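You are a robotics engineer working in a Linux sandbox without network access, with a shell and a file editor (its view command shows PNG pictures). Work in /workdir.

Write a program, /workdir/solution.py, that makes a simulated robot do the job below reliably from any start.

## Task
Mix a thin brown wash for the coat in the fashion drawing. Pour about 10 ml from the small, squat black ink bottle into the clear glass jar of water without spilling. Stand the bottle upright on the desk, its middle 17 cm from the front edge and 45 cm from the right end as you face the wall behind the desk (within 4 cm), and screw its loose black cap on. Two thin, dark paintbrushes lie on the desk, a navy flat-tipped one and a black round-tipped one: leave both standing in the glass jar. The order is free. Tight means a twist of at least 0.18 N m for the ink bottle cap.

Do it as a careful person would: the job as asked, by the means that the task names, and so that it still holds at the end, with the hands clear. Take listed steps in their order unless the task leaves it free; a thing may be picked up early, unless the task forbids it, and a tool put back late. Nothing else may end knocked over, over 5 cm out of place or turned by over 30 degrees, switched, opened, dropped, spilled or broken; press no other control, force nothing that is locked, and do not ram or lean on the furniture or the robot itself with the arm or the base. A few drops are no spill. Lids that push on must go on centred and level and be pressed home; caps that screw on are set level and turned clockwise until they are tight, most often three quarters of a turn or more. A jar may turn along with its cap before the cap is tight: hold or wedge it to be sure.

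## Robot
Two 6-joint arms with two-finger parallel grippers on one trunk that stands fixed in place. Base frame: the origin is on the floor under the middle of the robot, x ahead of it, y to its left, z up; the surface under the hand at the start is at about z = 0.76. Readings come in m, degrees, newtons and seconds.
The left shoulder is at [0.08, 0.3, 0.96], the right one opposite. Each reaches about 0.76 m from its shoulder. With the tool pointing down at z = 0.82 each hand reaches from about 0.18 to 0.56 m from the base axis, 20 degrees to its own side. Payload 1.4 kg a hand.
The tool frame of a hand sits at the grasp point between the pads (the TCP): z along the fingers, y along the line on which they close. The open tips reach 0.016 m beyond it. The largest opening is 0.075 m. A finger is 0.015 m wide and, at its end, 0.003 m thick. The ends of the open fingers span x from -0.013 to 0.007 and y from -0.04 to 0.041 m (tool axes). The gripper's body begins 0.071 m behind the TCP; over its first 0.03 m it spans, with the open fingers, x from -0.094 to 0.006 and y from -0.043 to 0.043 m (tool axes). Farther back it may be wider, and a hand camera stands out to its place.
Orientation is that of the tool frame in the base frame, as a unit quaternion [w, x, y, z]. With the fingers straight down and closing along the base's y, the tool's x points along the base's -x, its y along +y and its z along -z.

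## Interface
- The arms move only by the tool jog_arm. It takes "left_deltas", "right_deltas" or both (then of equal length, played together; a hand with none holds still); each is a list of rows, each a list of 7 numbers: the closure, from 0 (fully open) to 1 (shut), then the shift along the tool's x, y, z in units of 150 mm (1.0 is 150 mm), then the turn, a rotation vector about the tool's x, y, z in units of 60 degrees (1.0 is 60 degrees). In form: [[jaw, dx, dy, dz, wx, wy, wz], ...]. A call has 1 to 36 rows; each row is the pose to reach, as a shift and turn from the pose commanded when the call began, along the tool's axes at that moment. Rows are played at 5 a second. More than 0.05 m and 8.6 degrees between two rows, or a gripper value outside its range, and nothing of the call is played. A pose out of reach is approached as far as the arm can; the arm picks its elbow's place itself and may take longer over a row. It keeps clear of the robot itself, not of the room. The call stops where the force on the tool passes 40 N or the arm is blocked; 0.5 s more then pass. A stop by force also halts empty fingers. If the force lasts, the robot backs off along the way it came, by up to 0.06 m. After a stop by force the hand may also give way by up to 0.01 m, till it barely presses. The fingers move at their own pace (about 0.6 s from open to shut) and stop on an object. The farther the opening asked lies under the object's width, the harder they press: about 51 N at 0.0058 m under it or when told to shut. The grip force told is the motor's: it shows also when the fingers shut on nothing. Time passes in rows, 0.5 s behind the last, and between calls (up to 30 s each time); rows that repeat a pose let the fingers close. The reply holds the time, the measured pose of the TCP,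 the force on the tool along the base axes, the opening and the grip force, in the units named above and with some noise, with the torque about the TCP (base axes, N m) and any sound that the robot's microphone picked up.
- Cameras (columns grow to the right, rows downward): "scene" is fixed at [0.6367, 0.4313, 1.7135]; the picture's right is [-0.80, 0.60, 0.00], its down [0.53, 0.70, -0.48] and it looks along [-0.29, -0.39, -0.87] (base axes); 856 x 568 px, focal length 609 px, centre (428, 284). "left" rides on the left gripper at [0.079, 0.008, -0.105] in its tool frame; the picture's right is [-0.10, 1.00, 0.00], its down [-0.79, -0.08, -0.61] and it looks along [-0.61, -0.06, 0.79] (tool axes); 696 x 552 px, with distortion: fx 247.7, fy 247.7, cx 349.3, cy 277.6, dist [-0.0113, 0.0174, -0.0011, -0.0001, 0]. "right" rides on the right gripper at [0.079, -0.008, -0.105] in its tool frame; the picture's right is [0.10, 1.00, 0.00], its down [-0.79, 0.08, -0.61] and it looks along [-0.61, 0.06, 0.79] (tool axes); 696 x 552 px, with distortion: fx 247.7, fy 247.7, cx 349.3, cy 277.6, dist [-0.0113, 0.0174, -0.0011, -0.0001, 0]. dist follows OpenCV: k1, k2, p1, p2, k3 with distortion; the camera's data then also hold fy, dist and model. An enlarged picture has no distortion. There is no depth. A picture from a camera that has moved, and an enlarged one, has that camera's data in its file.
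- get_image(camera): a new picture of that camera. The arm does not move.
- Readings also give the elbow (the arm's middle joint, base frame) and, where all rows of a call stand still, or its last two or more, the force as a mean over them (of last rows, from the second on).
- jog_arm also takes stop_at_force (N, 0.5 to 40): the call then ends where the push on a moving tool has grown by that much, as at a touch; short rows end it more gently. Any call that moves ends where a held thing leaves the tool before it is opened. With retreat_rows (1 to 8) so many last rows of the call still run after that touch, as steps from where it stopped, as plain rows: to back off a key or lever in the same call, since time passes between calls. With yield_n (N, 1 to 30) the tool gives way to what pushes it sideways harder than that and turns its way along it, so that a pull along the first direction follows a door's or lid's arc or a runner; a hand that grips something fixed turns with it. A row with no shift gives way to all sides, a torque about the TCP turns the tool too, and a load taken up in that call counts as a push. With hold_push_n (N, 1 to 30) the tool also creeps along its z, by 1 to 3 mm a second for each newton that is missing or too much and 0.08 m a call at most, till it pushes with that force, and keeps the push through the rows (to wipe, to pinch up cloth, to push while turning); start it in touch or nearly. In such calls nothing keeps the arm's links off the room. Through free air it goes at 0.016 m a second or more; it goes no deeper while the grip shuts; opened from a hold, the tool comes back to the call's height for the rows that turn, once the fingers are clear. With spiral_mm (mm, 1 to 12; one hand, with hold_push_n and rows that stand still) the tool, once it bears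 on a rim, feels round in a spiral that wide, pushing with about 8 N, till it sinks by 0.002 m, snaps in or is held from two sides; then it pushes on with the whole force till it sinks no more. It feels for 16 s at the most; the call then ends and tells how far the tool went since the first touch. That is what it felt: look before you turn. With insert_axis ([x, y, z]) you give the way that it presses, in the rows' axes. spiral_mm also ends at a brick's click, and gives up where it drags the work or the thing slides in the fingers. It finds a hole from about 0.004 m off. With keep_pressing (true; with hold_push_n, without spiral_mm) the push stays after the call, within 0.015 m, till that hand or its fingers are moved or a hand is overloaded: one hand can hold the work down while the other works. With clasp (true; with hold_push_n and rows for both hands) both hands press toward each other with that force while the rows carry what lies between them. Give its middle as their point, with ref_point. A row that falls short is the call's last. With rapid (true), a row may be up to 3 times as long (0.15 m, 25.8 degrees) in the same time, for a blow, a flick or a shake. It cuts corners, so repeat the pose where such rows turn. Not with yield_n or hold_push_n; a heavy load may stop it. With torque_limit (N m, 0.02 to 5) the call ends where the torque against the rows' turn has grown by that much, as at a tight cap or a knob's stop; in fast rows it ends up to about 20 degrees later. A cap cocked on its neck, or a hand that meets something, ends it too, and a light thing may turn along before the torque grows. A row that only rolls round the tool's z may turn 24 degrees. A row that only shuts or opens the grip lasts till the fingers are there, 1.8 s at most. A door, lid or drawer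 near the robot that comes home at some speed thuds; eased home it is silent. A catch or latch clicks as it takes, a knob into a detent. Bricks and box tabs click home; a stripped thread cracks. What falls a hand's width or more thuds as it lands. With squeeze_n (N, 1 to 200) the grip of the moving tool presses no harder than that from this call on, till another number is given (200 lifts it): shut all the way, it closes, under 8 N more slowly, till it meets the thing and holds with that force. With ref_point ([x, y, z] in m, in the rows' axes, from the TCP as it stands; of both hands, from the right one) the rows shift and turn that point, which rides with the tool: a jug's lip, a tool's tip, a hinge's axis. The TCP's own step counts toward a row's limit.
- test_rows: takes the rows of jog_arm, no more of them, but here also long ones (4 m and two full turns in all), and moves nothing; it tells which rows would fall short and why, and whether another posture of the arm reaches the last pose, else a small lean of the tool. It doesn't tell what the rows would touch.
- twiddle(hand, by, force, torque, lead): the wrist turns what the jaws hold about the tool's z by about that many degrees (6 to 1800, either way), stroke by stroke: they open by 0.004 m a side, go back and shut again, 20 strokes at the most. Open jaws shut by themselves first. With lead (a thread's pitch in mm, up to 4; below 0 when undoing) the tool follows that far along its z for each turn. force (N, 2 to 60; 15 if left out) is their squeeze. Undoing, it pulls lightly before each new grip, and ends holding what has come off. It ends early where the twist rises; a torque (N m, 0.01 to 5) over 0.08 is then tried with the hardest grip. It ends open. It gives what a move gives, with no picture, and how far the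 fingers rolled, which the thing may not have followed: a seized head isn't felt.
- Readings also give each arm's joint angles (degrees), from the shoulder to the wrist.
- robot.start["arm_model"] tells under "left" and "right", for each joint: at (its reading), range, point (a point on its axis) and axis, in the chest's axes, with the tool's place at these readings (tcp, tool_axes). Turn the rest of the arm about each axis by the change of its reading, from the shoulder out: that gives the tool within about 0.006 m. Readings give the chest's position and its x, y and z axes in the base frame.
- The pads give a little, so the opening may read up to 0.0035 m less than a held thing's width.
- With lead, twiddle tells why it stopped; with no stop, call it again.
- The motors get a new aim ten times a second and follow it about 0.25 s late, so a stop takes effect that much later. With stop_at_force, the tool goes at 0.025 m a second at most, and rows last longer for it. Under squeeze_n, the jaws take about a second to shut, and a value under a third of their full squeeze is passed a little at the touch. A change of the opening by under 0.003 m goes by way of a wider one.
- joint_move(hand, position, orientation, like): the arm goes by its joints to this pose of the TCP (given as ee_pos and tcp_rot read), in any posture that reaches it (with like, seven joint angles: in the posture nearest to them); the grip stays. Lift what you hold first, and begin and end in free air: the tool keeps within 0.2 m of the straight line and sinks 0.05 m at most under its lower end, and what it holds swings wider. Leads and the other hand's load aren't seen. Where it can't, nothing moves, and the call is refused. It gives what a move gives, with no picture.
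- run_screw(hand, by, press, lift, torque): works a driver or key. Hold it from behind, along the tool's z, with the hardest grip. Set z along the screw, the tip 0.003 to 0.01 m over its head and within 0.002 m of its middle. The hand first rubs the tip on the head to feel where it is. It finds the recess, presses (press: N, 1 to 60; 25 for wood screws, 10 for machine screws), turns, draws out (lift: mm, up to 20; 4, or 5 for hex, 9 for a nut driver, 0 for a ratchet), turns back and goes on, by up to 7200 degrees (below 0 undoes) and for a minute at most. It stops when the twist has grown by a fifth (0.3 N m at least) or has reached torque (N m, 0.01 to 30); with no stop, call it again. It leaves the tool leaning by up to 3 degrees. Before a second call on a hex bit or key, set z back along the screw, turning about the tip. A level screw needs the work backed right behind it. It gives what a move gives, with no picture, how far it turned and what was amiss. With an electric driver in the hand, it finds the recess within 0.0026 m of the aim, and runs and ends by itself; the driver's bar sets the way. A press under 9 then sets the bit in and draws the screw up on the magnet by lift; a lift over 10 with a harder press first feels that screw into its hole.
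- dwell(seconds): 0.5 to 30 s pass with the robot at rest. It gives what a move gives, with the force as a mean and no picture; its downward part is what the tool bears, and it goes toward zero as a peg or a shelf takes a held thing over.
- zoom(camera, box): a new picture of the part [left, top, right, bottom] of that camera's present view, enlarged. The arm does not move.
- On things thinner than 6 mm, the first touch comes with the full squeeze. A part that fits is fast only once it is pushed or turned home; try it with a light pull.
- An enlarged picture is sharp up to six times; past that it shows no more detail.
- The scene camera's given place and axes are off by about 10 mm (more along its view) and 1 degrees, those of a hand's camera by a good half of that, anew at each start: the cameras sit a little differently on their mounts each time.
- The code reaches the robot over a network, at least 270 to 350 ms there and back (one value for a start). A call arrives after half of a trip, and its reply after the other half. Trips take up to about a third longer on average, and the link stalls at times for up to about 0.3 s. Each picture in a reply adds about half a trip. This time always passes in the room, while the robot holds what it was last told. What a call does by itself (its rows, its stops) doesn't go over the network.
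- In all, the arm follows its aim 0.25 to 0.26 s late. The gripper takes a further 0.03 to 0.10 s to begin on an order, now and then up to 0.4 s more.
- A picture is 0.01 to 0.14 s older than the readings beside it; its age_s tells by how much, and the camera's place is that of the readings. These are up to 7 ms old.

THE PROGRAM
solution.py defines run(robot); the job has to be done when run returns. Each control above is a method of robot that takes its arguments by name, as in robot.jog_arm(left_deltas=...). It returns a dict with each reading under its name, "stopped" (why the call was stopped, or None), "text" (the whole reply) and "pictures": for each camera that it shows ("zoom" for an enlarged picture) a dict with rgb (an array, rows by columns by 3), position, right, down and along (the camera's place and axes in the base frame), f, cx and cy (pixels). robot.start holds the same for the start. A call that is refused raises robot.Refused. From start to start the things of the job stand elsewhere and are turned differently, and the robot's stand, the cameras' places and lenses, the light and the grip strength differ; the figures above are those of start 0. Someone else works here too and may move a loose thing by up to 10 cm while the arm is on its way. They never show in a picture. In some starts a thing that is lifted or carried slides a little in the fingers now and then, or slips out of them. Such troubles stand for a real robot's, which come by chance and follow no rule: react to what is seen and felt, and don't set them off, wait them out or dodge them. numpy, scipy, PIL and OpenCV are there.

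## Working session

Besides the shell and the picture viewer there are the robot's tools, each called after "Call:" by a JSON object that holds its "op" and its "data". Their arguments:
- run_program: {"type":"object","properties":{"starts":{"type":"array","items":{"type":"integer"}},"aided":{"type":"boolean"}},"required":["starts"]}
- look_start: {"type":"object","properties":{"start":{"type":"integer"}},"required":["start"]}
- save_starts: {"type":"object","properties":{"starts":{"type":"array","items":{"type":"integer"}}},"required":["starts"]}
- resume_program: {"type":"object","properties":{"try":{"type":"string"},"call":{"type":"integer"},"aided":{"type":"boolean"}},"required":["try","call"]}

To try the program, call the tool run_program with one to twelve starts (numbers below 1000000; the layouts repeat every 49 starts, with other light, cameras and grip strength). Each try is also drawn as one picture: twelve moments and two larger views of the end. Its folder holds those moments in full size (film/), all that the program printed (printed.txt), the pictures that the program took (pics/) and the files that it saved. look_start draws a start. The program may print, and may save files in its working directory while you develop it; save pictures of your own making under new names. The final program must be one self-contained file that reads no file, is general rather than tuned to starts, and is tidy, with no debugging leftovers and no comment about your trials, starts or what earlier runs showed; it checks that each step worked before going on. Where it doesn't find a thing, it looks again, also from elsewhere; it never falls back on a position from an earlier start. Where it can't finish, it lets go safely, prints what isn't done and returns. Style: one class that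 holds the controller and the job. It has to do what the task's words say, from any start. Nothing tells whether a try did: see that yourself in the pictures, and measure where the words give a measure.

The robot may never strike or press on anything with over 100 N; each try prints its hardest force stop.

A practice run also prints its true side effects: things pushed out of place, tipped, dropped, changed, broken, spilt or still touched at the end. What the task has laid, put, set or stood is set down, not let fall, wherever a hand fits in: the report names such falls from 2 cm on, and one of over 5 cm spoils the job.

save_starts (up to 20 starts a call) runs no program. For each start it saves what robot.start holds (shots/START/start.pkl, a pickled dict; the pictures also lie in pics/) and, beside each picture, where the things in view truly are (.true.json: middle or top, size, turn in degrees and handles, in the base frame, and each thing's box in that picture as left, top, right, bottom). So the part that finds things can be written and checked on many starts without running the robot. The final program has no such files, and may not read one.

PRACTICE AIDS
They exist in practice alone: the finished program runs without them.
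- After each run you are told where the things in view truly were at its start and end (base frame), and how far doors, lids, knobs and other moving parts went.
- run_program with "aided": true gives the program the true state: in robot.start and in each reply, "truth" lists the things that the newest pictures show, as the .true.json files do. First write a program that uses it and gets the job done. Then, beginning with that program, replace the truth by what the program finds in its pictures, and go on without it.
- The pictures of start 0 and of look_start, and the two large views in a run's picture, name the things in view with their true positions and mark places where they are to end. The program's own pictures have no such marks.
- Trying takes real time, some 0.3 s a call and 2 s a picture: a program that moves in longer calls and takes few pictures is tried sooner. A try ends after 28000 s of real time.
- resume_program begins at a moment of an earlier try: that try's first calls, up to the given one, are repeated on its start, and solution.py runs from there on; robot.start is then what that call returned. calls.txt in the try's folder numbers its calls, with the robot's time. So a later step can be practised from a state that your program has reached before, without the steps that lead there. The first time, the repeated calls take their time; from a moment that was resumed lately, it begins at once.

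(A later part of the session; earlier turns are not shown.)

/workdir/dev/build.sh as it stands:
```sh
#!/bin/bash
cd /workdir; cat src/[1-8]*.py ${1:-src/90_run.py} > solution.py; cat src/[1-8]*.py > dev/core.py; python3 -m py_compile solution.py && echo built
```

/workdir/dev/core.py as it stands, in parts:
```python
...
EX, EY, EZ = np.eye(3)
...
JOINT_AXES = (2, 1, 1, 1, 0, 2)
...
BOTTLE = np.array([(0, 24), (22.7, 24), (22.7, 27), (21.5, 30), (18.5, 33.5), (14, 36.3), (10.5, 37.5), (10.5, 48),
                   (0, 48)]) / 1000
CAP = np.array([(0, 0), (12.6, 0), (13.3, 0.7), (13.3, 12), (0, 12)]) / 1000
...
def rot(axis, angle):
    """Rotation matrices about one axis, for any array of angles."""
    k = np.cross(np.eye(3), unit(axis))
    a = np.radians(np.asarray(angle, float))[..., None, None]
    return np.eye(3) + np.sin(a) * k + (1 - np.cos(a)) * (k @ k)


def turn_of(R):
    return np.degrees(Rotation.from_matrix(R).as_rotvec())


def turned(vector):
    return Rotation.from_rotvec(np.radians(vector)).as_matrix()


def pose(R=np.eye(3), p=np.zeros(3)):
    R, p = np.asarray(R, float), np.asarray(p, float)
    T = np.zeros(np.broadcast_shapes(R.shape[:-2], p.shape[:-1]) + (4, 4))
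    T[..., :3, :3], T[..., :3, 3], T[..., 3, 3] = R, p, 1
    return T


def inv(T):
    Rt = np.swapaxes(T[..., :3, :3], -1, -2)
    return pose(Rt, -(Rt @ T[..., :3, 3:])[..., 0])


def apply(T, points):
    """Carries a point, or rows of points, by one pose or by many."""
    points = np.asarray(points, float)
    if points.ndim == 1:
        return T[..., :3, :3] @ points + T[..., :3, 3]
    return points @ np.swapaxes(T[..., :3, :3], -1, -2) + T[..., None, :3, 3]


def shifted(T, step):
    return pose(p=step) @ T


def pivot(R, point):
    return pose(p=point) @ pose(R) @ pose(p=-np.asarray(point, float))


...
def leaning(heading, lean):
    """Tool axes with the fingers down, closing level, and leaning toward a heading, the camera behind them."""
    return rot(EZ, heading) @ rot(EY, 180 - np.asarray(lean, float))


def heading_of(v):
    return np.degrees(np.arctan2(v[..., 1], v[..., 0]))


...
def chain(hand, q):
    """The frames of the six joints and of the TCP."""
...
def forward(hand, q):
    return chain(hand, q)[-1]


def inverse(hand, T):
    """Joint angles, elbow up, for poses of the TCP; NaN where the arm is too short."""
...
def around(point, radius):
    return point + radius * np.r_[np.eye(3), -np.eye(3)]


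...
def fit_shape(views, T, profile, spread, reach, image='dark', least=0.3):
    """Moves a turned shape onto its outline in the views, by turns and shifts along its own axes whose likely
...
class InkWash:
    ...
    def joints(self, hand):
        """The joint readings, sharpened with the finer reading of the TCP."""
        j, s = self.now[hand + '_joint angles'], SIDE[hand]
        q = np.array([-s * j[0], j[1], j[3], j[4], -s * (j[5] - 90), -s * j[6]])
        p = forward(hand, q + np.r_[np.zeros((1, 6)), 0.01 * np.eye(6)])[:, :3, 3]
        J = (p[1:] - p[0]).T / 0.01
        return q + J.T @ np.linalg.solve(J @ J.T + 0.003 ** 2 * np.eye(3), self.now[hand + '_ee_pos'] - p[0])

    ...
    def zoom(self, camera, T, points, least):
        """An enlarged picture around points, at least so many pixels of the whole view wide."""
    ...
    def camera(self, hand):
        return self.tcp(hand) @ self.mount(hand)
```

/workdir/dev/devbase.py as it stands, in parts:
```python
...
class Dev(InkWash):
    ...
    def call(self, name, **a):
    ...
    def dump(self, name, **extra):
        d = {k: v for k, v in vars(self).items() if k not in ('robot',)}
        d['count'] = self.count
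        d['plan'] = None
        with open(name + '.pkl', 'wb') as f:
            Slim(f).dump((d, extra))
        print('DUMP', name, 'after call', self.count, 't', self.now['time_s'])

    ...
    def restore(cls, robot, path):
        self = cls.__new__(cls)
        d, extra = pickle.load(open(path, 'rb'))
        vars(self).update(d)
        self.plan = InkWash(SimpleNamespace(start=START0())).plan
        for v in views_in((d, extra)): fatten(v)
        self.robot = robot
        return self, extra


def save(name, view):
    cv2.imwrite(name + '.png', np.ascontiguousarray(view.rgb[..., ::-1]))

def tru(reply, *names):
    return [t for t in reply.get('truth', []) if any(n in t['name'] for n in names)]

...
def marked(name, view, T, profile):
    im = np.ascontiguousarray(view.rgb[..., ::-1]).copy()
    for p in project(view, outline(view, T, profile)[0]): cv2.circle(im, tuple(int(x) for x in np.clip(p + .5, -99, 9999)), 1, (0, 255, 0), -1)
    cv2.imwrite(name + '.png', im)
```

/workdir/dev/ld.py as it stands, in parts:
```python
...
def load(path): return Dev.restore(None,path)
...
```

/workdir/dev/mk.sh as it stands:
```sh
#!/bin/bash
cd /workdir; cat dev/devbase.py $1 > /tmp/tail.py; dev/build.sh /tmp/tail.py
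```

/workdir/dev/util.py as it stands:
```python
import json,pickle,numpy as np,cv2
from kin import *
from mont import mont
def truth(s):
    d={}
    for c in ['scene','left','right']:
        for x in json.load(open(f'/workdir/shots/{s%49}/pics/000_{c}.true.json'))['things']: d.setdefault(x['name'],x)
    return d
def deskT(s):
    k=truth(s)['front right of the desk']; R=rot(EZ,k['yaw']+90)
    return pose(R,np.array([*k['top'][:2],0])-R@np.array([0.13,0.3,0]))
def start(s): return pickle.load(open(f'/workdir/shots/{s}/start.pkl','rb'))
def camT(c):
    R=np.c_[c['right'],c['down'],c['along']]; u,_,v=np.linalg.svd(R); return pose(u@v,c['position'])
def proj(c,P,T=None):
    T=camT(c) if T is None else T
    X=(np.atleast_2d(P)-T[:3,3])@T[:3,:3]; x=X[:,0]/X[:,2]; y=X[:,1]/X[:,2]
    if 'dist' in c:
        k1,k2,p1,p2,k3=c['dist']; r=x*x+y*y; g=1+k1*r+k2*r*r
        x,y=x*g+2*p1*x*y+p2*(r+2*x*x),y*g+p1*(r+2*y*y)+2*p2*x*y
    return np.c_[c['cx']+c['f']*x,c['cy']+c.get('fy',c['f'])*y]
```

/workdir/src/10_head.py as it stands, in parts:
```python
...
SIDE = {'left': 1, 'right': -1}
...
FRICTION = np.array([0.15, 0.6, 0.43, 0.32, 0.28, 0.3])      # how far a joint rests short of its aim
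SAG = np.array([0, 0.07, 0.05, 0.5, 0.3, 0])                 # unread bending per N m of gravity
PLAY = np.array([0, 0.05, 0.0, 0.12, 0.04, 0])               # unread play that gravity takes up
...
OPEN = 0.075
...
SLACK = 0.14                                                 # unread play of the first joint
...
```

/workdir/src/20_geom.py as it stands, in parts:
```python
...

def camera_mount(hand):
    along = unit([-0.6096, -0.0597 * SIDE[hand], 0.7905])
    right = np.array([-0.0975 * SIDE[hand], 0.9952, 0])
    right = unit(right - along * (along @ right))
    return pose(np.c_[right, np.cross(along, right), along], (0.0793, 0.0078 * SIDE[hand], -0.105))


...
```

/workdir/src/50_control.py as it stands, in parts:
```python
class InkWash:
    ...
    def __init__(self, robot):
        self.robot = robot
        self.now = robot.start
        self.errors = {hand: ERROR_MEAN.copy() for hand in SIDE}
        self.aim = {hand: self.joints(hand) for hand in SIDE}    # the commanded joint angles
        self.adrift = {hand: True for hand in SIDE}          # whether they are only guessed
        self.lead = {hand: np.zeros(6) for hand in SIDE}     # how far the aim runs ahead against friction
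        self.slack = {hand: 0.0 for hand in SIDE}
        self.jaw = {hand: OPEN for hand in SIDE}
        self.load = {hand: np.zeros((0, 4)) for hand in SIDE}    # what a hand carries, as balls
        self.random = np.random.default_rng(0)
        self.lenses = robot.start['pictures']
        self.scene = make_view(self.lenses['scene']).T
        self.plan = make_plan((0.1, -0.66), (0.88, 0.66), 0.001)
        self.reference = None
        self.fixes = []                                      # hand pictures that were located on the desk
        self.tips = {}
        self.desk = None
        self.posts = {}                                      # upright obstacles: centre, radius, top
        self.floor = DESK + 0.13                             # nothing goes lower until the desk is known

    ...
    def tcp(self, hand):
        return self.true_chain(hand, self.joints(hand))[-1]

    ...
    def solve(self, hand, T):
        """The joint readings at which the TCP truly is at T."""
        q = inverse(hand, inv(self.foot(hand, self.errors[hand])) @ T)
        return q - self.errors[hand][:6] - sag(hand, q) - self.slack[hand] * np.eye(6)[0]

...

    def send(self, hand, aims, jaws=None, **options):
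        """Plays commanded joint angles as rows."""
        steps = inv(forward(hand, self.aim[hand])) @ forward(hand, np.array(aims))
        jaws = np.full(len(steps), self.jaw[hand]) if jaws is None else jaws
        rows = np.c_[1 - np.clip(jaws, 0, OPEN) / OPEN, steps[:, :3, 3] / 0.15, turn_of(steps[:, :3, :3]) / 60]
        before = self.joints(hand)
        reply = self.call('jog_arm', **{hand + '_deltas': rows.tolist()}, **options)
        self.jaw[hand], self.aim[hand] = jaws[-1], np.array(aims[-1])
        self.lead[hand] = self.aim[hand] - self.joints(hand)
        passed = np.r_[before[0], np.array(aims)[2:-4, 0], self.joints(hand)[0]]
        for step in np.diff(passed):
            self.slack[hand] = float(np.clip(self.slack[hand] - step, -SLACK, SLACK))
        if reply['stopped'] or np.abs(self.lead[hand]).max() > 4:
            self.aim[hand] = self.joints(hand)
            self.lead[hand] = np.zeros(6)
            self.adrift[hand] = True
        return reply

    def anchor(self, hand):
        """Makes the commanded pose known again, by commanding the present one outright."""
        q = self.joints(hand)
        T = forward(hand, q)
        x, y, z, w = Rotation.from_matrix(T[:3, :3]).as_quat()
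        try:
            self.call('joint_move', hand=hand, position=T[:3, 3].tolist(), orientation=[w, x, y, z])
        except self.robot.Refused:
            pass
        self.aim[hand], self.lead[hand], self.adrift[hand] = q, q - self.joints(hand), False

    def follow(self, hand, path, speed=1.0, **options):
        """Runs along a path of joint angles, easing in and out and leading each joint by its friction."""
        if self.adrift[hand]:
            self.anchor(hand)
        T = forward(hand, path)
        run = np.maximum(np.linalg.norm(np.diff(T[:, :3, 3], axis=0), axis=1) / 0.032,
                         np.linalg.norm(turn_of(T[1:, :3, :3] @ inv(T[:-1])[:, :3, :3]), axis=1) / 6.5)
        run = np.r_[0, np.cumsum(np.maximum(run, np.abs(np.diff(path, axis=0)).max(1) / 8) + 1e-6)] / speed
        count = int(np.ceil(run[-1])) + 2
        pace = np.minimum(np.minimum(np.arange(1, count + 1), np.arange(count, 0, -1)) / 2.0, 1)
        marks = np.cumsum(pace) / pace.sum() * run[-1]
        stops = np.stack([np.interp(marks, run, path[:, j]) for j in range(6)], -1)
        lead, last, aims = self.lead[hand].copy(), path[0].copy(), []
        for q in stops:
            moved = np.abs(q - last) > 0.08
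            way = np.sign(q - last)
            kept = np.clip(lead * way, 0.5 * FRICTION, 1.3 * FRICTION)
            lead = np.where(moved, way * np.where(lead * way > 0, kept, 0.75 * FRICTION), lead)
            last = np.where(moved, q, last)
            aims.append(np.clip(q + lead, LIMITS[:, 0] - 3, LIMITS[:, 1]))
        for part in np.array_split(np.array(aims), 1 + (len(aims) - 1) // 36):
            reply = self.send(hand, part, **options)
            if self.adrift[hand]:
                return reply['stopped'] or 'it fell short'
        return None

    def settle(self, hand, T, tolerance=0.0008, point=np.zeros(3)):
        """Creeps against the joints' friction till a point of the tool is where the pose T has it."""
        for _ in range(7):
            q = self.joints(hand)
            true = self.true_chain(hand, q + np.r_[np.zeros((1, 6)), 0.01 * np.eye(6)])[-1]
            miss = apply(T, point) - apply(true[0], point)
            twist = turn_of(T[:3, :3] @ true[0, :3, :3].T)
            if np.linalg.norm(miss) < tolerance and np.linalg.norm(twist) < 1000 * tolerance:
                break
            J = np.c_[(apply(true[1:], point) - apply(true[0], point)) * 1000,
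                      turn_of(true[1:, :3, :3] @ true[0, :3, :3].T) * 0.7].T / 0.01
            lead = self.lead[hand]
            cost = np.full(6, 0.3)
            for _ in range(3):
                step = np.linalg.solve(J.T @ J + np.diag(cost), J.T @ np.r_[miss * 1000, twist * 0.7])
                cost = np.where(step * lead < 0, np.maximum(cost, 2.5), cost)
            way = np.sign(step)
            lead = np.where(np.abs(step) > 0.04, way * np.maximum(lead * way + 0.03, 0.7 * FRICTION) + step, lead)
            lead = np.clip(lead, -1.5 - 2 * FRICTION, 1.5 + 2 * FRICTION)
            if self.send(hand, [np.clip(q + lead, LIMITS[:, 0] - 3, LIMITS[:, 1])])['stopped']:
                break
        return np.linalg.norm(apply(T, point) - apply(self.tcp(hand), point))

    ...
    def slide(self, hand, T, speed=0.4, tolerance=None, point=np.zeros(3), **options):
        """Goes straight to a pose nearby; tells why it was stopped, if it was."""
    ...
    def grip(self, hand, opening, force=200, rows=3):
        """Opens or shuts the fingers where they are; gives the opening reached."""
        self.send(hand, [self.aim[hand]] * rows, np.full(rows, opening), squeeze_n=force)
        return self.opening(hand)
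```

Call:
{"op": "resume_program", "data": {"try": "012_start15", "call": 61, "aided": true}}

```text
start 15: the program ran to its end; ended at 226 s after 48 calls; force stops 0; side effects: ink/cap is still touched; picture: runs/013_start15/film.png
truly, at the start (base frame, m): ink bottle middle [0.451, -0.356, 0.784], turned 164.0 degrees; jar of clean water middle [0.476, 0.05, 0.814], turned 75.0 degrees; front right of the desk top [0.38, -0.3, 0.76], turned -90.0 degrees; navy flat brush middle [0.319, 0.07, 0.763], turned -90.0 degrees; black round brush middle [0.48, 0.27, 0.763], turned 90.0 degrees; green sketching pencil middle [0.555, -0.264, 0.764], turned 7.0 degrees; blunt red pencil middle [0.587, -0.275, 0.764], turned 6.0 degrees; eraser middle [0.55, -0.45, 0.766], turned -70.0 degrees; coat study middle [0.695, 0.238, 0.76], its own corners [[0.548, 0.345, 0.76], [0.545, 0.135, 0.76], [0.842, 0.131, 0.76], [0.845, 0.341, 0.76]], 100% lying open; hair dryer middle [0.735, -0.371, 0.787], turned -91.0 degrees; green paint palette middle [0.705, 0.452, 0.762], turned -91.0 degrees; hair dryer's key middle [0.749, -0.416, 0.804], slid to -0.0 (shut 0.0, open 0.002); ink bottle cap middle [0.664, 0.042, 0.766], turned -90.0 degrees; cap of the olive green tube middle [0.563, 0.639, 0.775], turned -101.0 degrees; long yellow brush middle [0.656, -0.006, 0.765], turned 132.0 degrees; charcoal pencil middle [0.678, -0.032, 0.764], turned -37.0 degrees
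truly, at the end (base frame, m): ink bottle middle [0.451, -0.356, 0.784], turned 164.0 degrees; jar of clean water middle [0.476, 0.05, 0.814], turned 75.0 degrees; front right of the desk top [0.38, -0.3, 0.76], turned -90.0 degrees; navy flat brush middle [0.319, 0.07, 0.763], turned -90.0 degrees; black round brush middle [0.48, 0.27, 0.763], turned 90.0 degrees; ink bottle cap middle [0.45, -0.358, 0.828], turned 16.0 degrees; eraser middle [0.55, -0.45, 0.766], turned -70.0 degrees; green sketching pencil middle [0.555, -0.264, 0.764], turned 7.0 degrees; blunt red pencil middle [0.587, -0.275, 0.764], turned 6.0 degrees; hair dryer middle [0.735, -0.371, 0.787], turned -91.0 degrees; hair dryer's key middle [0.749, -0.416, 0.804], slid to -0.0 (shut 0.0, open 0.002); cap of the olive green tube middle [0.563, 0.639, 0.775], turned -101.0 degrees; charcoal pencil middle [0.678, -0.032, 0.764], turned -37.0 degrees; hair dryer cord middle [0.804, -0.533, 0.767]; long yellow brush middle [0.656, -0.006, 0.765], turned 132.0 degrees; white pastel pencil middle [0.705, -0.036, 0.764], turned -30.0 degrees
truly, parts that move: hair dryer's key slides from 0 (shut) to 2 (open) mm: -0 at the start, -0 to -0 on the way, -0 at the end; warm lamp head turns from -35 (shut) to 35 (open) degrees: -0 at the start, -0 to -0 on the way, -0 at the end
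-45 45.0 1.7548431868304766
fix True
a1 sup 0.66 [-1.574  0.463 -0.711] [-0. -0. -0.]
None
a2 sup 0.69 [ 0.23  -1.077 -0.856] [0. 0. 0.]
0.001255310507496297
grip 0.0257 [3.7, -1.4, -0.7]
a3 sup 0.92 [ 0.775 -1.014  0.645] [0. 0. 0.]
[[-0.483  0.496 -0.721  0.011]
 [ 0.707  0.707  0.013 -0.001]
 [ 0.516 -0.503 -0.693  0.016]
 [ 0.     0.     0.     1.   ]]
a4 sup 0.92 [ 0.297 -0.096 -0.008] [-0.183  0.27  -0.   ]
(np.float64(1.6810935068770405), np.int64(18624), np.float64(0.029937740937982044), np.float64(0.0065873329126696556)) 20.77319874242599 [0.292 0.128 0.866] [ -0.785  19.707 141.178  27.667  57.755 -97.227] [ 41.128  46.081 124.157 -64.209 -52.723  94.29 ] 264
b1 sup 0.00 [0. 0. 0.] [0. 0. 0.]
b2 sup 0.92 [ 0.515 -0.268 -0.047] [-0.241  0.144  0.   ]
None
grip 0.0259 [-0.3, -0.4, 0.2]
[[ 0.709  0.706 -0.003  0.001]
 [-0.706  0.709 -0.004  0.001]
 [-0.001  0.005  1.     0.006]
 [ 0.     0.     0.     1.   ]]
60.0 2.0 [ -1.418  35.952  89.393  54.245   3.087 -59.259]
c0 sup 0.46 [1.589 0.072 2.075] [-0.543  0.531 -0.001]
c1 sup 0.38 [ 0.55  -1.243 -0.271] [-0.  0.  0.]
[{'name': 'ink bottle', 'centre': [0.451, -0.356, 0.784], 'size': [0.046, 0.045, 0.048], 'yaw': 164.0, 'tilt': 0, 'foot_top_z': [0.76, 0.808]}, {'name': 'ink bottle cap', 'centre': [0.45, -0.358, 0.828], 'size': [0.027, 0.026, 0.012], 'yaw': 16.0, 'tilt': 0, 'foot_top_z': [0.822, 0.834]}]
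DUMP over after call 109 t 224.3
```

```bash
cd /workdir && R=runs/013_start15; cat dev/mont.py | head -20; python3 dev/mont.py view/a.png 4 0.5 $R/a0.png $R/a1.png $R/a2.png $R/a3.png $R/b0.png $R/b0l.png $R/b1.png $R/b3.png $R/b4.png $R/c0.png $R/c1.png $R/c2.png
```

```text
import sys,cv2,numpy as np
def mont(files,out,cols=2,scale=1.0,labels=None):
    ims=[]
    for i,f in enumerate(files):
        im=cv2.imread(f) if isinstance(f,str) else f
        if scale!=1: im=cv2.resize(im,None,fx=scale,fy=scale,interpolation=cv2.INTER_AREA if scale<1 else cv2.INTER_CUBIC)
        im=np.ascontiguousarray(im)
        lab=labels[i] if labels else (f[-28:] if isinstance(f,str) else str(i))
        cv2.putText(im,lab,(4,14),cv2.FONT_HERSHEY_SIMPLEX,0.45,(0,255,255),1,cv2.LINE_AA)
        ims.append(im)
    H=max(i.shape[0] for i in ims);W=max(i.shape[1] for i in ims)
    rows=(len(ims)+cols-1)//cols
    M=np.zeros((rows*H,cols*W,3),np.uint8)
    for k,im in enumerate(ims):
        r,c=divmod(k,cols); M[r*H:r*H+im.shape[0],c*W:c*W+im.shape[1]]=im
    cv2.imwrite(out,M)
if __name__=='__main__':
    mont(sys.argv[4:],sys.argv[1],int(sys.argv[2]),float(sys.argv[3]))
```

View /workdir/view/a.png

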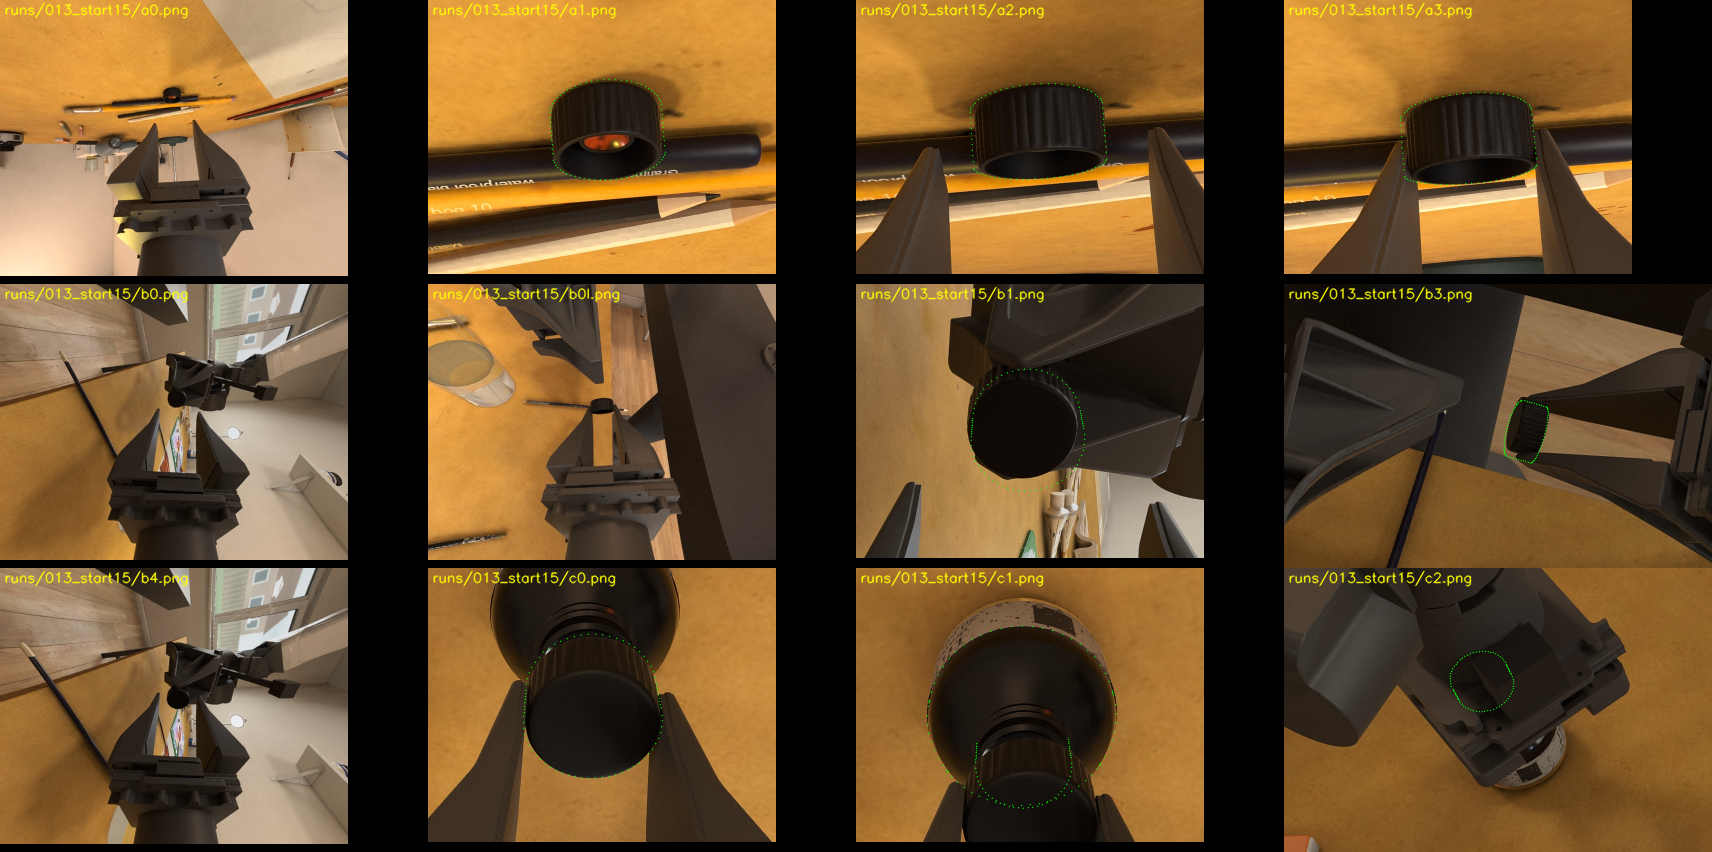

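```bash
cd /workdir && cat >> dev/devbase.py <<'E'


def close(job, name, hand, T, spread, profile=CAP, more=()):
    v = job.zoom(hand, job.camera(hand), around(apply(T, profile[-1, 1] / 2 * EZ), profile[:, 0].max() + 0.015), 116)
    N, sup = fit_shape([v, *more], T, profile, spread, 0.005)
    marked(name, v, N, profile); D = inv(T) @ N
    print(name, 'sup %.2f' % sup, D[:3, 3] * 1000, turn_of(D[:3, :3]))
    return N


def state(job, h, tag='', names=('ink bottle',)):
    r = job.now; T = job.tcp(h)
    print(tag, 'p', np.round(T[:3, 3] * 1000, 1), 'yaw %.1f tilt %.1f' % (heading_of(T[:3, 0]), np.degrees(np.arccos(-T[2, 2]))), 'lead', np.round(job.lead[h], 2), 'F', r.get(h + '_mean force', r[h + '_force']), 'M', r[h + '_torque'], r['stopped'] or '',
          [(t['centre'], t['yaw'], t['tilt']) for t in tru(r, *names)], [l for l in r['text'].split('\n') if 'sound' in l or 'heard' in l])
E
cat > dev/e6.py <<'E'

def run(robot):
    job, ex = Dev.restore(robot, '/workdir/runs/013_start15/over.pkl'); job.log = []
    h = 'right'; B = ex['B'][:3, 3]; T0 = job.tcp(h)
    job.slide(h, shifted(T0, -0.06 * T0[:3, 0] + 0.01 * EZ)); job.call('dwell', seconds=0.5)
    B = close(job, 'a0', h, pose(p=B), (0, 0, 0, 3, 3, 1), BOTTLE)[:3, 3]
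    C = close(job, 'a1', h, job.tcp(h) @ ex['held0'], (1, 1, 0, 2, 0.3, 2)); held = inv(job.tcp(h)) @ C; print(held)
    def at(yaw, z):   # cap's top at height z over the bottle's foot
        R = leaning(yaw, 0); return pose(R, B + z * EZ - R @ held[:3, 3])
    yaw = 105
    print(job.solve(h, at(yaw, 0.065)))
    job.slide(h, at(yaw, 0.066), 0.8, tolerance=0.0006, point=held[:3, 3]); job.call('get_image', camera=h); state(job, h, 'over')
    for z in (0.060, 0.056, 0.053, 0.050):
        job.slide(h, at(yaw, z), 0.2); state(job, h, z)
    save('a2', job.zoom(h, job.camera(h), around(B + 0.04 * EZ, 0.035), 116))
    for dz in range(5):
        q = job.aim[h]; job.send(h, [inverse(h, shifted(forward(h, q), -0.004 * EZ))] * 4); state(job, h, 'press')
    job.dump('pressed', B=B, held=held)
    for k in range(9):
        A = forward(h, job.aim[h]); c = apply(A, held[:3, 3])
        aims = inverse(h, np.array([pivot(rot(EZ, -a), c) @ A for a in (6, 12, 18, 24, 24, 24)]))
        job.send(h, aims); state(job, h, 'turn')
    save('a3', job.zoom(h, job.camera(h), around(B + 0.04 * EZ, 0.035), 116))
    job.dump('turned', B=B, held=held)
E
sed -i 's/np.abs(self.lead\[hand\]).max() > 4/np.abs(self.lead[hand]).max() > 9/' src/50_control.py; dev/mk.sh dev/e6.py
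```

```text
built
```

Call:
{"op": "resume_program", "data": {"try": "013_start15", "call": 109, "aided": true}}

```text
start 15: the program ran to its end; ended at 272 s after 31 calls; force stops 0; side effects: ink/cap is still touched; picture: runs/014_start15/film.png
truly, at the start (base frame, m): ink bottle middle [0.451, -0.356, 0.784], turned 164.0 degrees; jar of clean water middle [0.476, 0.05, 0.814], turned 75.0 degrees; front right of the desk top [0.38, -0.3, 0.76], turned -90.0 degrees; navy flat brush middle [0.319, 0.07, 0.763], turned -90.0 degrees; black round brush middle [0.48, 0.27, 0.763], turned 90.0 degrees; green sketching pencil middle [0.555, -0.264, 0.764], turned 7.0 degrees; blunt red pencil middle [0.587, -0.275, 0.764], turned 6.0 degrees; eraser middle [0.55, -0.45, 0.766], turned -70.0 degrees; coat study middle [0.695, 0.238, 0.76], its own corners [[0.548, 0.345, 0.76], [0.545, 0.135, 0.76], [0.842, 0.131, 0.76], [0.845, 0.341, 0.76]], 100% lying open; hair dryer middle [0.735, -0.371, 0.787], turned -91.0 degrees; green paint palette middle [0.705, 0.452, 0.762], turned -91.0 degrees; hair dryer's key middle [0.749, -0.416, 0.804], slid to -0.0 (shut 0.0, open 0.002); ink bottle cap middle [0.664, 0.042, 0.766], turned -90.0 degrees; cap of the olive green tube middle [0.563, 0.639, 0.775], turned -101.0 degrees; long yellow brush middle [0.656, -0.006, 0.765], turned 132.0 degrees; charcoal pencil middle [0.678, -0.032, 0.764], turned -37.0 degrees
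truly, at the end (base frame, m): ink bottle middle [0.452, -0.357, 0.784], turned 158.0 degrees; jar of clean water middle [0.476, 0.05, 0.814], turned 75.0 degrees; front right of the desk top [0.38, -0.3, 0.76], turned -90.0 degrees; navy flat brush middle [0.319, 0.07, 0.763], turned -90.0 degrees; black round brush middle [0.48, 0.27, 0.763], turned 90.0 degrees; ink bottle cap middle [0.452, -0.357, 0.805], turned -157.0 degrees; eraser middle [0.55, -0.45, 0.766], turned -70.0 degrees; green sketching pencil middle [0.555, -0.264, 0.764], turned 7.0 degrees; blunt red pencil middle [0.587, -0.275, 0.764], turned 6.0 degrees; hair dryer middle [0.735, -0.371, 0.787], turned -91.0 degrees; hair dryer's key middle [0.749, -0.416, 0.804], slid to -0.0 (shut 0.0, open 0.002); cap of the olive green tube middle [0.563, 0.639, 0.775], turned -101.0 degrees; hair dryer cord middle [0.804, -0.533, 0.767]; charcoal pencil middle [0.678, -0.032, 0.764], turned -37.0 degrees; long yellow brush middle [0.656, -0.006, 0.765], turned 132.0 degrees; white pastel pencil middle [0.705, -0.036, 0.764], turned -30.0 degrees
truly, parts that move: hair dryer's key slides from 0 (shut) to 2 (open) mm: -0 at the start, -0 to -0 on the way, -0 at the end
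, 9.45] M [0.19, 0.06, 0.09]  [([0.45, -0.356, 0.784], 163.0, 0), ([0.45, -0.356, 0.807], 61.0, 1)] []
press p [ 446.7 -359.   818.3] yaw -75.3 tilt 0.5 lead [-0.05  2.65  1.51 -3.7  -0.3  -0.02] F [-2.69, 0.6, 11.49] M [0.27, 0.09, 0.06]  [([0.45, -0.356, 0.784], 163.0, 0), ([0.45, -0.356, 0.807], 61.0, 1)] []
press p [ 446.8 -359.3  818.1] yaw -75.3 tilt 0.5 lead [-0.04  3.15  1.67 -4.25 -0.4  -0.02] F [-2.45, 0.63, 13.33] M [0.23, 0.13, 0.06]  [([0.45, -0.357, 0.784], 163.0, 0), ([0.45, -0.357, 0.807], 61.0, 0)] []
DUMP pressed after call 130 t 253.6
turn p [ 448.6 -360.   817.6] yaw -98.9 tilt 1.2 lead [-0.46  3.15  1.07 -3.18 -1.07 -0.03] F [-6.31, 1.3, 11.52] M [0.18, -0.07, 0.05]  [([0.45, -0.357, 0.784], 163.0, 1), ([0.451, -0.357, 0.807], 37.0, 1)] []
turn p [ 450.4 -358.6  817.5] yaw -122.6 tilt 1.6 lead [-0.74  2.92  1.13 -2.75 -1.37 -0.28] F [-5.97, 1.9, 9.84] M [0.02, -0.1, 0.02]  [([0.451, -0.357, 0.784], 163.0, 1), ([0.451, -0.357, 0.807], 13.0, 1)] []
turn p [ 451.2 -360.8  817.6] yaw -146.7 tilt 2.2 lead [-0.49  2.94  0.99 -2.21 -0.95 -0.05] F [-1.82, 1.39, 8.98] M [-0.03, 0.02, 0.07]  [([0.451, -0.358, 0.785], 162.0, 2), ([0.451, -0.358, 0.807], -11.0, 2)] []
turn p [ 451.3 -362.9  817.5] yaw -170.2 tilt 3.1 lead [-0.44  2.65  1.26 -2.12 -0.89  0.44] F [-4.55, 1.22, 7.82] M [-0.12, 0.0, 0.03]  [([0.451, -0.358, 0.785], 162.0, 3), ([0.451, -0.359, 0.807], -34.0, 3)] []
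turn p [ 450.8 -364.6  817.6] yaw 165.7 tilt 4.2 lead [-0.23  2.35  1.6  -2.17 -0.65  0.48] F [0.7, 0.11, 8.61] M [-0.15, 0.06, 0.01]  [([0.451, -0.358, 0.785], 161.0, 3), ([0.451, -0.36, 0.807], -58.0, 4)] []
turn p [ 449.5 -364.9  817.5] yaw 141.7 tilt 5.2 lead [-0.13  2.12  1.77 -2.27 -0.44  0.51] F [2.03, -0.9, 7.88] M [-0.17, 0.12, 0.08]  [([0.451, -0.358, 0.785], 159.0, 3), ([0.45, -0.36, 0.807], -83.0, 4)] []
turn p [ 447.9 -363.6  817.2] yaw 117.5 tilt 6.5 lead [ 0.07  1.91  1.75 -2.29  0.23  0.39] F [2.87, -1.51, 8.64] M [-0.11, 0.16, 0.06]  [([0.451, -0.358, 0.785], 158.0, 3), ([0.45, -0.358, 0.807], -108.0, 3)] []
turn p [ 447.3 -362.7  816.6] yaw 93.4 tilt 7.0 lead [ 0.22  1.73  1.82 -2.26  0.49  0.48] F [3.78, -2.32, 8.47] M [-0.07, 0.23, 0.04]  [([0.451, -0.357, 0.784], 158.0, 1), ([0.45, -0.357, 0.806], -132.0, 2)] []
turn p [ 446.7 -361.7  816.2] yaw 69.2 tilt 7.6 lead [ 0.55  2.08  1.09 -1.5   0.98  0.54] F [2.1, -3.28, 8.29] M [0.01, 0.27, 0.07]  [([0.452, -0.357, 0.784], 158.0, 0), ([0.452, -0.357, 0.805], -157.0, 0)] []
DUMP turned after call 140 t 271.5
```

```bash
cd /workdir && R=runs/014_start15; head -18 $R/printed.txt | cut -c1-260; python3 dev/mont.py view/a.png 4 0.5 $R/a0.png $R/a1.png $R/a2.png $R/a3.png; cat > dev/t9.py <<'E'
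from ld import *
job,ex=load('/workdir/runs/014_start15/turned.pkl'); h='right'
L=job.log; X=[]
for a,b in zip(L,L[1:]):
    r=a['r']; job.now=r; q=job.joints(h); lead=b['aim'][h]-q
    fr=chain(h,q); F=np.array(r.get(h+'_mean force',r[h+'_force'])); M=np.array(r[h+'_torque'])
    t=[fr[j][:3,JOINT_AXES[j]]@(M+np.cross(fr[-1][:3,3]-fr[j][:3,3],F)) for j in range(6)]
    X.append(np.r_[lead,t])
X=np.array(X); print(X[-20:])
for j in range(6): print(j,np.polyfit(X[-22:,j],X[-22:,6+j],1))
E
dev/py dev/t9.py
```

```text
a0 sup 0.41 [-0.006  0.826 -0.764] [ 0.  0. -0.]
a1 sup 0.98 [ 0.736 -0.017  2.779] [-0.089  0.191 -0.   ]
[[ 0.709  0.706  0.001  0.001]
 [-0.706  0.709 -0.005  0.001]
 [-0.004  0.003  1.     0.008]
 [ 0.     0.     0.     1.   ]]
[  -0.722   30.065  100.9     48.683    3.079 -103.724]
over p [ 448.4 -358.9  833.4] yaw -74.9 tilt 0.3 lead [ 0.15  0.4  -0.3  -0.12 -0.06  0.16] F [-2.5, -0.7, 0.6] M [0.0, 0.01, 0.01]  [([0.451, -0.356, 0.784], 164.0, 0), ([0.452, -0.357, 0.821], 61.0, 0)] []
0.06 p [ 447.5 -358.3  828.1] yaw -74.9 tilt 0.1 lead [0.14 0.65 0.1  0.03 0.19 0.24] F [-0.3, -0.7, 2.2] M [0.05, 0.06, 0.01]  [([0.451, -0.356, 0.784], 164.0, 0), ([0.451, -0.356, 0.816], 61.0, 0)] []
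0.056 p [ 447.  -358.1  822.5] yaw -74.9 tilt 0.1 lead [ 0.12  0.72 -0.11  0.07  0.17  0.32] F [-2.3, -0.5, 2.3] M [0.06, 0.09, 0.04]  [([0.451, -0.356, 0.784], 164.0, 0), ([0.45, -0.356, 0.81], 61.0, 0)] []
0.053 p [ 446.6 -357.9  819.8] yaw -74.8 tilt 0.4 lead [ 0.05  0.68 -0.18 -0.41  0.13  0.41] F [-4.8, -0.8, 2.4] M [0.06, 0.03, 0.08]  [([0.449, -0.356, 0.784], 164.0, 1), ([0.45, -0.356, 0.807], 61.0, 1)] []
0.05 p [ 446.5 -357.9  819.7] yaw -75.1 tilt 0.3 lead [ 0.03  0.97  0.46 -1.04  0.11  0.18] F [-0.7, -0.6, 3.0] M [0.07, 0.04, 0.03]  [([0.449, -0.356, 0.784], 163.0, 1), ([0.45, -0.356, 0.807], 61.0, 1)] []
press p [ 446.6 -357.9  819.3] yaw -75.1 tilt 0.3 lead [ 0.04  1.37  0.76 -1.74  0.1   0.18] F [-1.81, -0.25, 5.53] M [0.1, 0.08, 0.03]  [([0.449, -0.356, 0.784], 163.0, 1), ([0.45, -0.356, 0.807], 61.0, 1)] []
press p [ 446.6 -358.2  819. ] yaw -75.2 tilt 0.3 lead [ 0.    1.79  1.03 -2.4   0.03  0.08] F [-2.43, 0.12, 7.63] M [0.14, 0.07, 0.06]  [([0.449, -0.356, 0.784], 163.0, 0), ([0.45, -0.356, 0.807], 61.0, 1)] []
press p [ 446.6 -358.4  818.8] yaw -75.2 tilt 0.3 lead [-0.05  2.27  1.24 -3.04 -0.09  0.08] F [-2.33, 0.57, 9.45] M [0.19, 0.06, 0.09]  [([0.45, -0.356, 0.784], 163.0, 0), ([0.45, -0.356, 0.807], 61.0, 1)] []
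press p [ 446.7 -359.   818.3] yaw -75.3 tilt 0.5 lead [-0.05  2.65  1.51 -3.7  -0.3  -0.02] F [-2.69, 0.6, 11.49] M [0.27, 0.09, 0.06]  [([0.45, -0.356, 0.784], 163.0, 0), ([0.45, -0.356, 0.807], 61.0, 1)] []
press p [ 446.8 -359.3  818.1] yaw -75.3 tilt 0.5 lead [-0.04  3.15  1.67 -4.25 -0.4  -0.02] F [-2.45, 0.63, 13.33] M [0.23, 0.13, 0.06]  [([0.45, -0.357, 0.784], 163.0, 0), ([0.45, -0.357, 0.807], 61.0, 0)] []
DUMP pressed after call 130 t 253.6
[[ 0.032 -0.713 -0.318 -0.117 -0.051 -0.071 -0.091  0.458  0.346  0.054  0.006  0.049]
 [ 0.041 -0.607  0.261  0.085 -0.038  0.163  0.524 -0.536 -1.742 -1.226 -0.14  -0.223]
 [ 0.147  0.398 -0.297 -0.12  -0.064  0.159 -0.405  0.096  0.745  0.593  0.153  0.104]
 [ 0.14   0.654  0.103  0.029  0.185  0.238 -0.278 -0.713 -0.353  0.101  0.18   0.007]
 [ 0.116  0.724 -0.113  0.074  0.168  0.322 -0.283 -0.447  0.384  0.608  0.147  0.06 ]
 [ 0.047  0.678 -0.179 -0.408  0.133  0.409 -0.498 -0.194  1.216  1.144  0.204  0.133]
 [ 0.034  0.969  0.458 -1.04   0.114  0.184 -0.241 -0.965 -0.398  0.173  0.185  0.005]
 [ 0.044  1.366  0.76  -1.737  0.104  0.178 -0.169 -1.701 -0.534  0.451  0.232  0.048]
 [ 0.002  1.794  1.032 -2.403  0.027  0.078 -0.031 -2.395 -0.798  0.566  0.243  0.043]
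 [-0.046  2.266  1.24  -3.041 -0.095  0.081  0.179 -3.086 -1.26   0.512  0.216  0.006]
 [-0.045  2.653  1.512 -3.696 -0.296 -0.02   0.139 -3.755 -1.564  0.606  0.246  0.05 ]
 [-0.044  3.153  1.671 -4.248 -0.397 -0.02   0.163 -4.427 -2.036  0.562  0.382  0.037]
 [-0.459  3.154  1.075 -3.178 -1.073 -0.025  0.197 -3.438 -0.304  1.543  0.239  0.235]
 [-0.744  2.916  1.13  -2.752 -1.369 -0.279  0.426 -2.915 -0.024  1.616  0.143  0.242]
 [-0.494  2.943  0.986 -2.209 -0.946 -0.052  0.509 -3.078 -1.079  0.848  0.099  0.019]
 [-0.437  2.648  1.256 -2.12  -0.89   0.441  0.239 -2.3    0.036  1.48   0.106  0.051]
 [-0.227  2.352  1.599 -2.171 -0.65   0.479  0.096 -3.312 -1.806  0.29   0.058  0.011]
 [-0.129  2.122  1.766 -2.268 -0.439  0.512 -0.147 -3.197 -2.164 -0.115  0.059 -0.039]
 [ 0.072  1.915  1.748 -2.288  0.227  0.39  -0.354 -3.563 -2.701 -0.389 -0.106  0.048]
 [ 0.218  1.732  1.816 -2.258  0.491  0.485 -0.632 -3.58  -3.145 -0.751 -0.122  0.15 ]]
0 [-0.975 -0.088]
1 [-1.1   -0.349]
2 [-1.269  0.257]
3 [-0.191  0.063]
4 [-0.081  0.076]
5 [-0.058  0.056]
```

View /workdir/view/a.png

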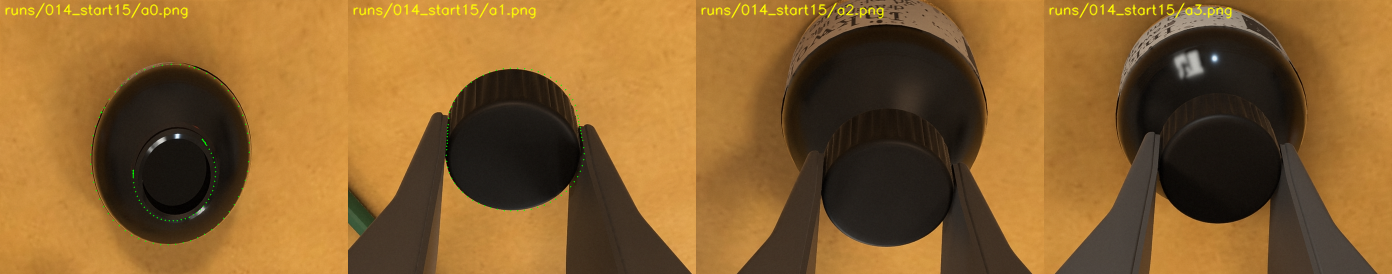

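```bash
cd /workdir && python3 - <<'E'
p='src/50_control.py'; s=open(p).read()
old=s[s.index("    def send(self"):s.index("    def anchor(self")]
new='''    def send(self, hand, aims, jaws=None, press=None, **options):
        """Plays joint angles as rows. To press down with a force, the soft joints are led on by what it bends them."""
        aims = np.array(aims)
        jaws = np.full(len(aims), self.jaw[hand]) if jaws is None else jaws
        forces = np.linspace(self.press[hand], self.press[hand] if press is None else press, len(aims) + 1)[1:]
        commands = aims + forces[:, None] * bending(hand, aims)
        steps = inv(forward(hand, self.command[hand])) @ forward(hand, commands)
        rows = np.c_[1 - np.clip(jaws, 0, OPEN) / OPEN, steps[:, :3, 3] / 0.15, turn_of(steps[:, :3, :3]) / 60]
        before = self.joints(hand)
        reply = self.call('jog_arm', **{hand + '_deltas': rows.tolist()}, **options)
        self.jaw[hand], self.press[hand], self.aim[hand], self.command[hand] = jaws[-1], forces[-1], aims[-1], commands[-1]
        for step in np.diff(np.r_[before[0], aims[2:-4, 0], self.joints(hand)[0]]):
            self.slack[hand] = float(np.clip(self.slack[hand] - step, -SLACK, SLACK))
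        self.adrift[hand] = bool(reply['stopped']) or np.abs(self.lead(hand)).max() > 4 + forces[-1] / 3
        if self.adrift[hand]:
            self.aim[hand] = self.joints(hand)
        return reply

    def lead(self, hand):
        """How far the joints' aim is ahead of them."""
        return self.aim[hand] - self.joints(hand)

'''
s=s.replace(old,new)
s=s.replace("        self.aim[hand], self.lead[hand], self.adrift[hand] = q, q - self.joints(hand), False\n","        self.aim[hand], self.command[hand], self.press[hand], self.adrift[hand] = q, q, 0.0, False\n")
s=s.replace("self.lead[hand].copy()","self.lead(hand)").replace("lead = self.lead[hand]","lead = self.lead(hand)")
s=s.replace("""        self.aim = {hand: self.joints(hand) for hand in SIDE}    # the commanded joint angles
        self.adrift = {hand: True for hand in SIDE}          # whether they are only guessed
        self.lead = {hand: np.zeros(6) for hand in SIDE}     # how far the aim runs ahead against friction
""","""        self.aim = {hand: self.joints(hand) for hand in SIDE}
        self.press = {hand: 0.0 for hand in SIDE}
        self.command = dict(self.aim)                        # the aim and the lead for the press together
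        self.adrift = {hand: True for hand in SIDE}          # whether the command is only guessed
""")
open(p,'w').write(s)
p='src/20_geom.py'; s=open(p).read()
s=s.replace('''def camera_mount(hand):''','''def bending(hand, q):
    """How far each joint must be led for the TCP to press down with one newton."""
    frames = chain(hand, q)
    return np.stack([(np.cross(frames[-1][..., :3, 3] - frame[..., :3, 3], -EZ) * frame[..., :3, axis]).sum(-1)
                     for frame, axis in zip(frames, JOINT_AXES)], -1) / STIFFNESS


def camera_mount(hand):''')
open(p,'w').write(s)
p='src/10_head.py'; s=open(p).read()
s=s.replace("SAG = np","STIFFNESS = np.radians([80, 80, 80, 10, 10, 10])             # N m per degree\nSAG = np")
open(p,'w').write(s)
p='dev/devbase.py'; s=open(p).read()
s=s.replace("        vars(self).update(d)\n","""        d.pop('lead', None); d.setdefault('command', dict(d['aim'])); d.setdefault('press', {h: 0.0 for h in SIDE})
        vars(self).update(d)
""").replace("job.lead[h]","job.lead(h)")
open(p,'w').write(s)
E
grep -n "self.lead" src/*.py; cat > dev/e6.py <<'E'

def run(robot):
    job, ex = Dev.restore(robot, '/workdir/runs/013_start15/over.pkl'); job.log = []
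    h = 'right'; B = ex['B'][:3, 3]; T0 = job.tcp(h)
    job.slide(h, shifted(T0, -0.06 * T0[:3, 0] + 0.01 * EZ)); job.call('dwell', seconds=0.5)
    B = close(job, 'a0', h, pose(p=B), (0, 0, 0, 3, 3, 1), BOTTLE)[:3, 3]
    C = close(job, 'a1', h, job.tcp(h) @ ex['held0'], (1, 1, 0, 2, 0.3, 2)); held = inv(job.tcp(h)) @ C
    def at(yaw, z):   # cap's top at height z over the bottle's foot
        R = leaning(yaw, 0); return pose(R, B + z * EZ - R @ held[:3, 3])
    yaw = 105
    job.slide(h, at(yaw, 0.066), 0.8, tolerance=0.0006, point=held[:3, 3]); job.call('get_image', camera=h); state(job, h, 'over')
    job.slide(h, at(yaw, 0.053), 0.15); state(job, h, 'on')
    job.send(h, [job.aim[h]] * 4, press=6); state(job, h, 'p6')
    job.send(h, [job.aim[h]] * 4, press=14); state(job, h, 'p14')
    for stroke in range(3):
        for k in range(7):
            T = job.tcp(h); c = apply(T, held[:3, 3]); y0 = yaw - 30 * k
            R = leaning(np.linspace(y0, y0 - 30, 16), np.zeros(16))
            job.follow(h, job.solve(h, pose(R, c - R @ held[:3, 3])), 1.0); state(job, h, 'turn')
            if abs(job.now[h + '_torque'][2]) > 0.45: break
        job.call('dwell', seconds=1); state(job, h, 'dwell')
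        job.send(h, [job.joints(h)] * 5, press=0); state(job, h, 'p0')
        job.grip(h, 0.045); T = job.tcp(h); c = apply(T, held[:3, 3])
        save(f's{stroke}', job.zoom(h, job.camera(h), around(B + 0.04 * EZ, 0.035), 116))
        job.dump(f'stroke{stroke}', B=B, held=held)
        if stroke == 2: break
        R = leaning(np.linspace(heading_of(-T[:3, 0]) % 360 - 360 * (heading_of(-T[:3, 0]) % 360 > yaw + 5), yaw, 100), np.zeros(100))
        job.follow(h, job.solve(h, pose(R, c + 0.002 * EZ - R @ held[:3, 3]))); job.settle(h, pose(R[-1], c - R[-1] @ held[:3, 3])); state(job, h, 'back')
        print(job.grip(h, 0, 40, 7))
        job.send(h, [job.aim[h]] * 6, press=(14, 24)[stroke]); state(job, h, 'press')
E
dev/mk.sh dev/e6.py
```

```text
src/50_control.py:187:        self.adrift[hand] = bool(reply['stopped']) or np.abs(self.lead(hand)).max() > 4 + forces[-1] / 3
src/50_control.py:219:        lead, last, aims = self.lead(hand), path[0].copy(), []
src/50_control.py:244:            lead = self.lead(hand)
built
```

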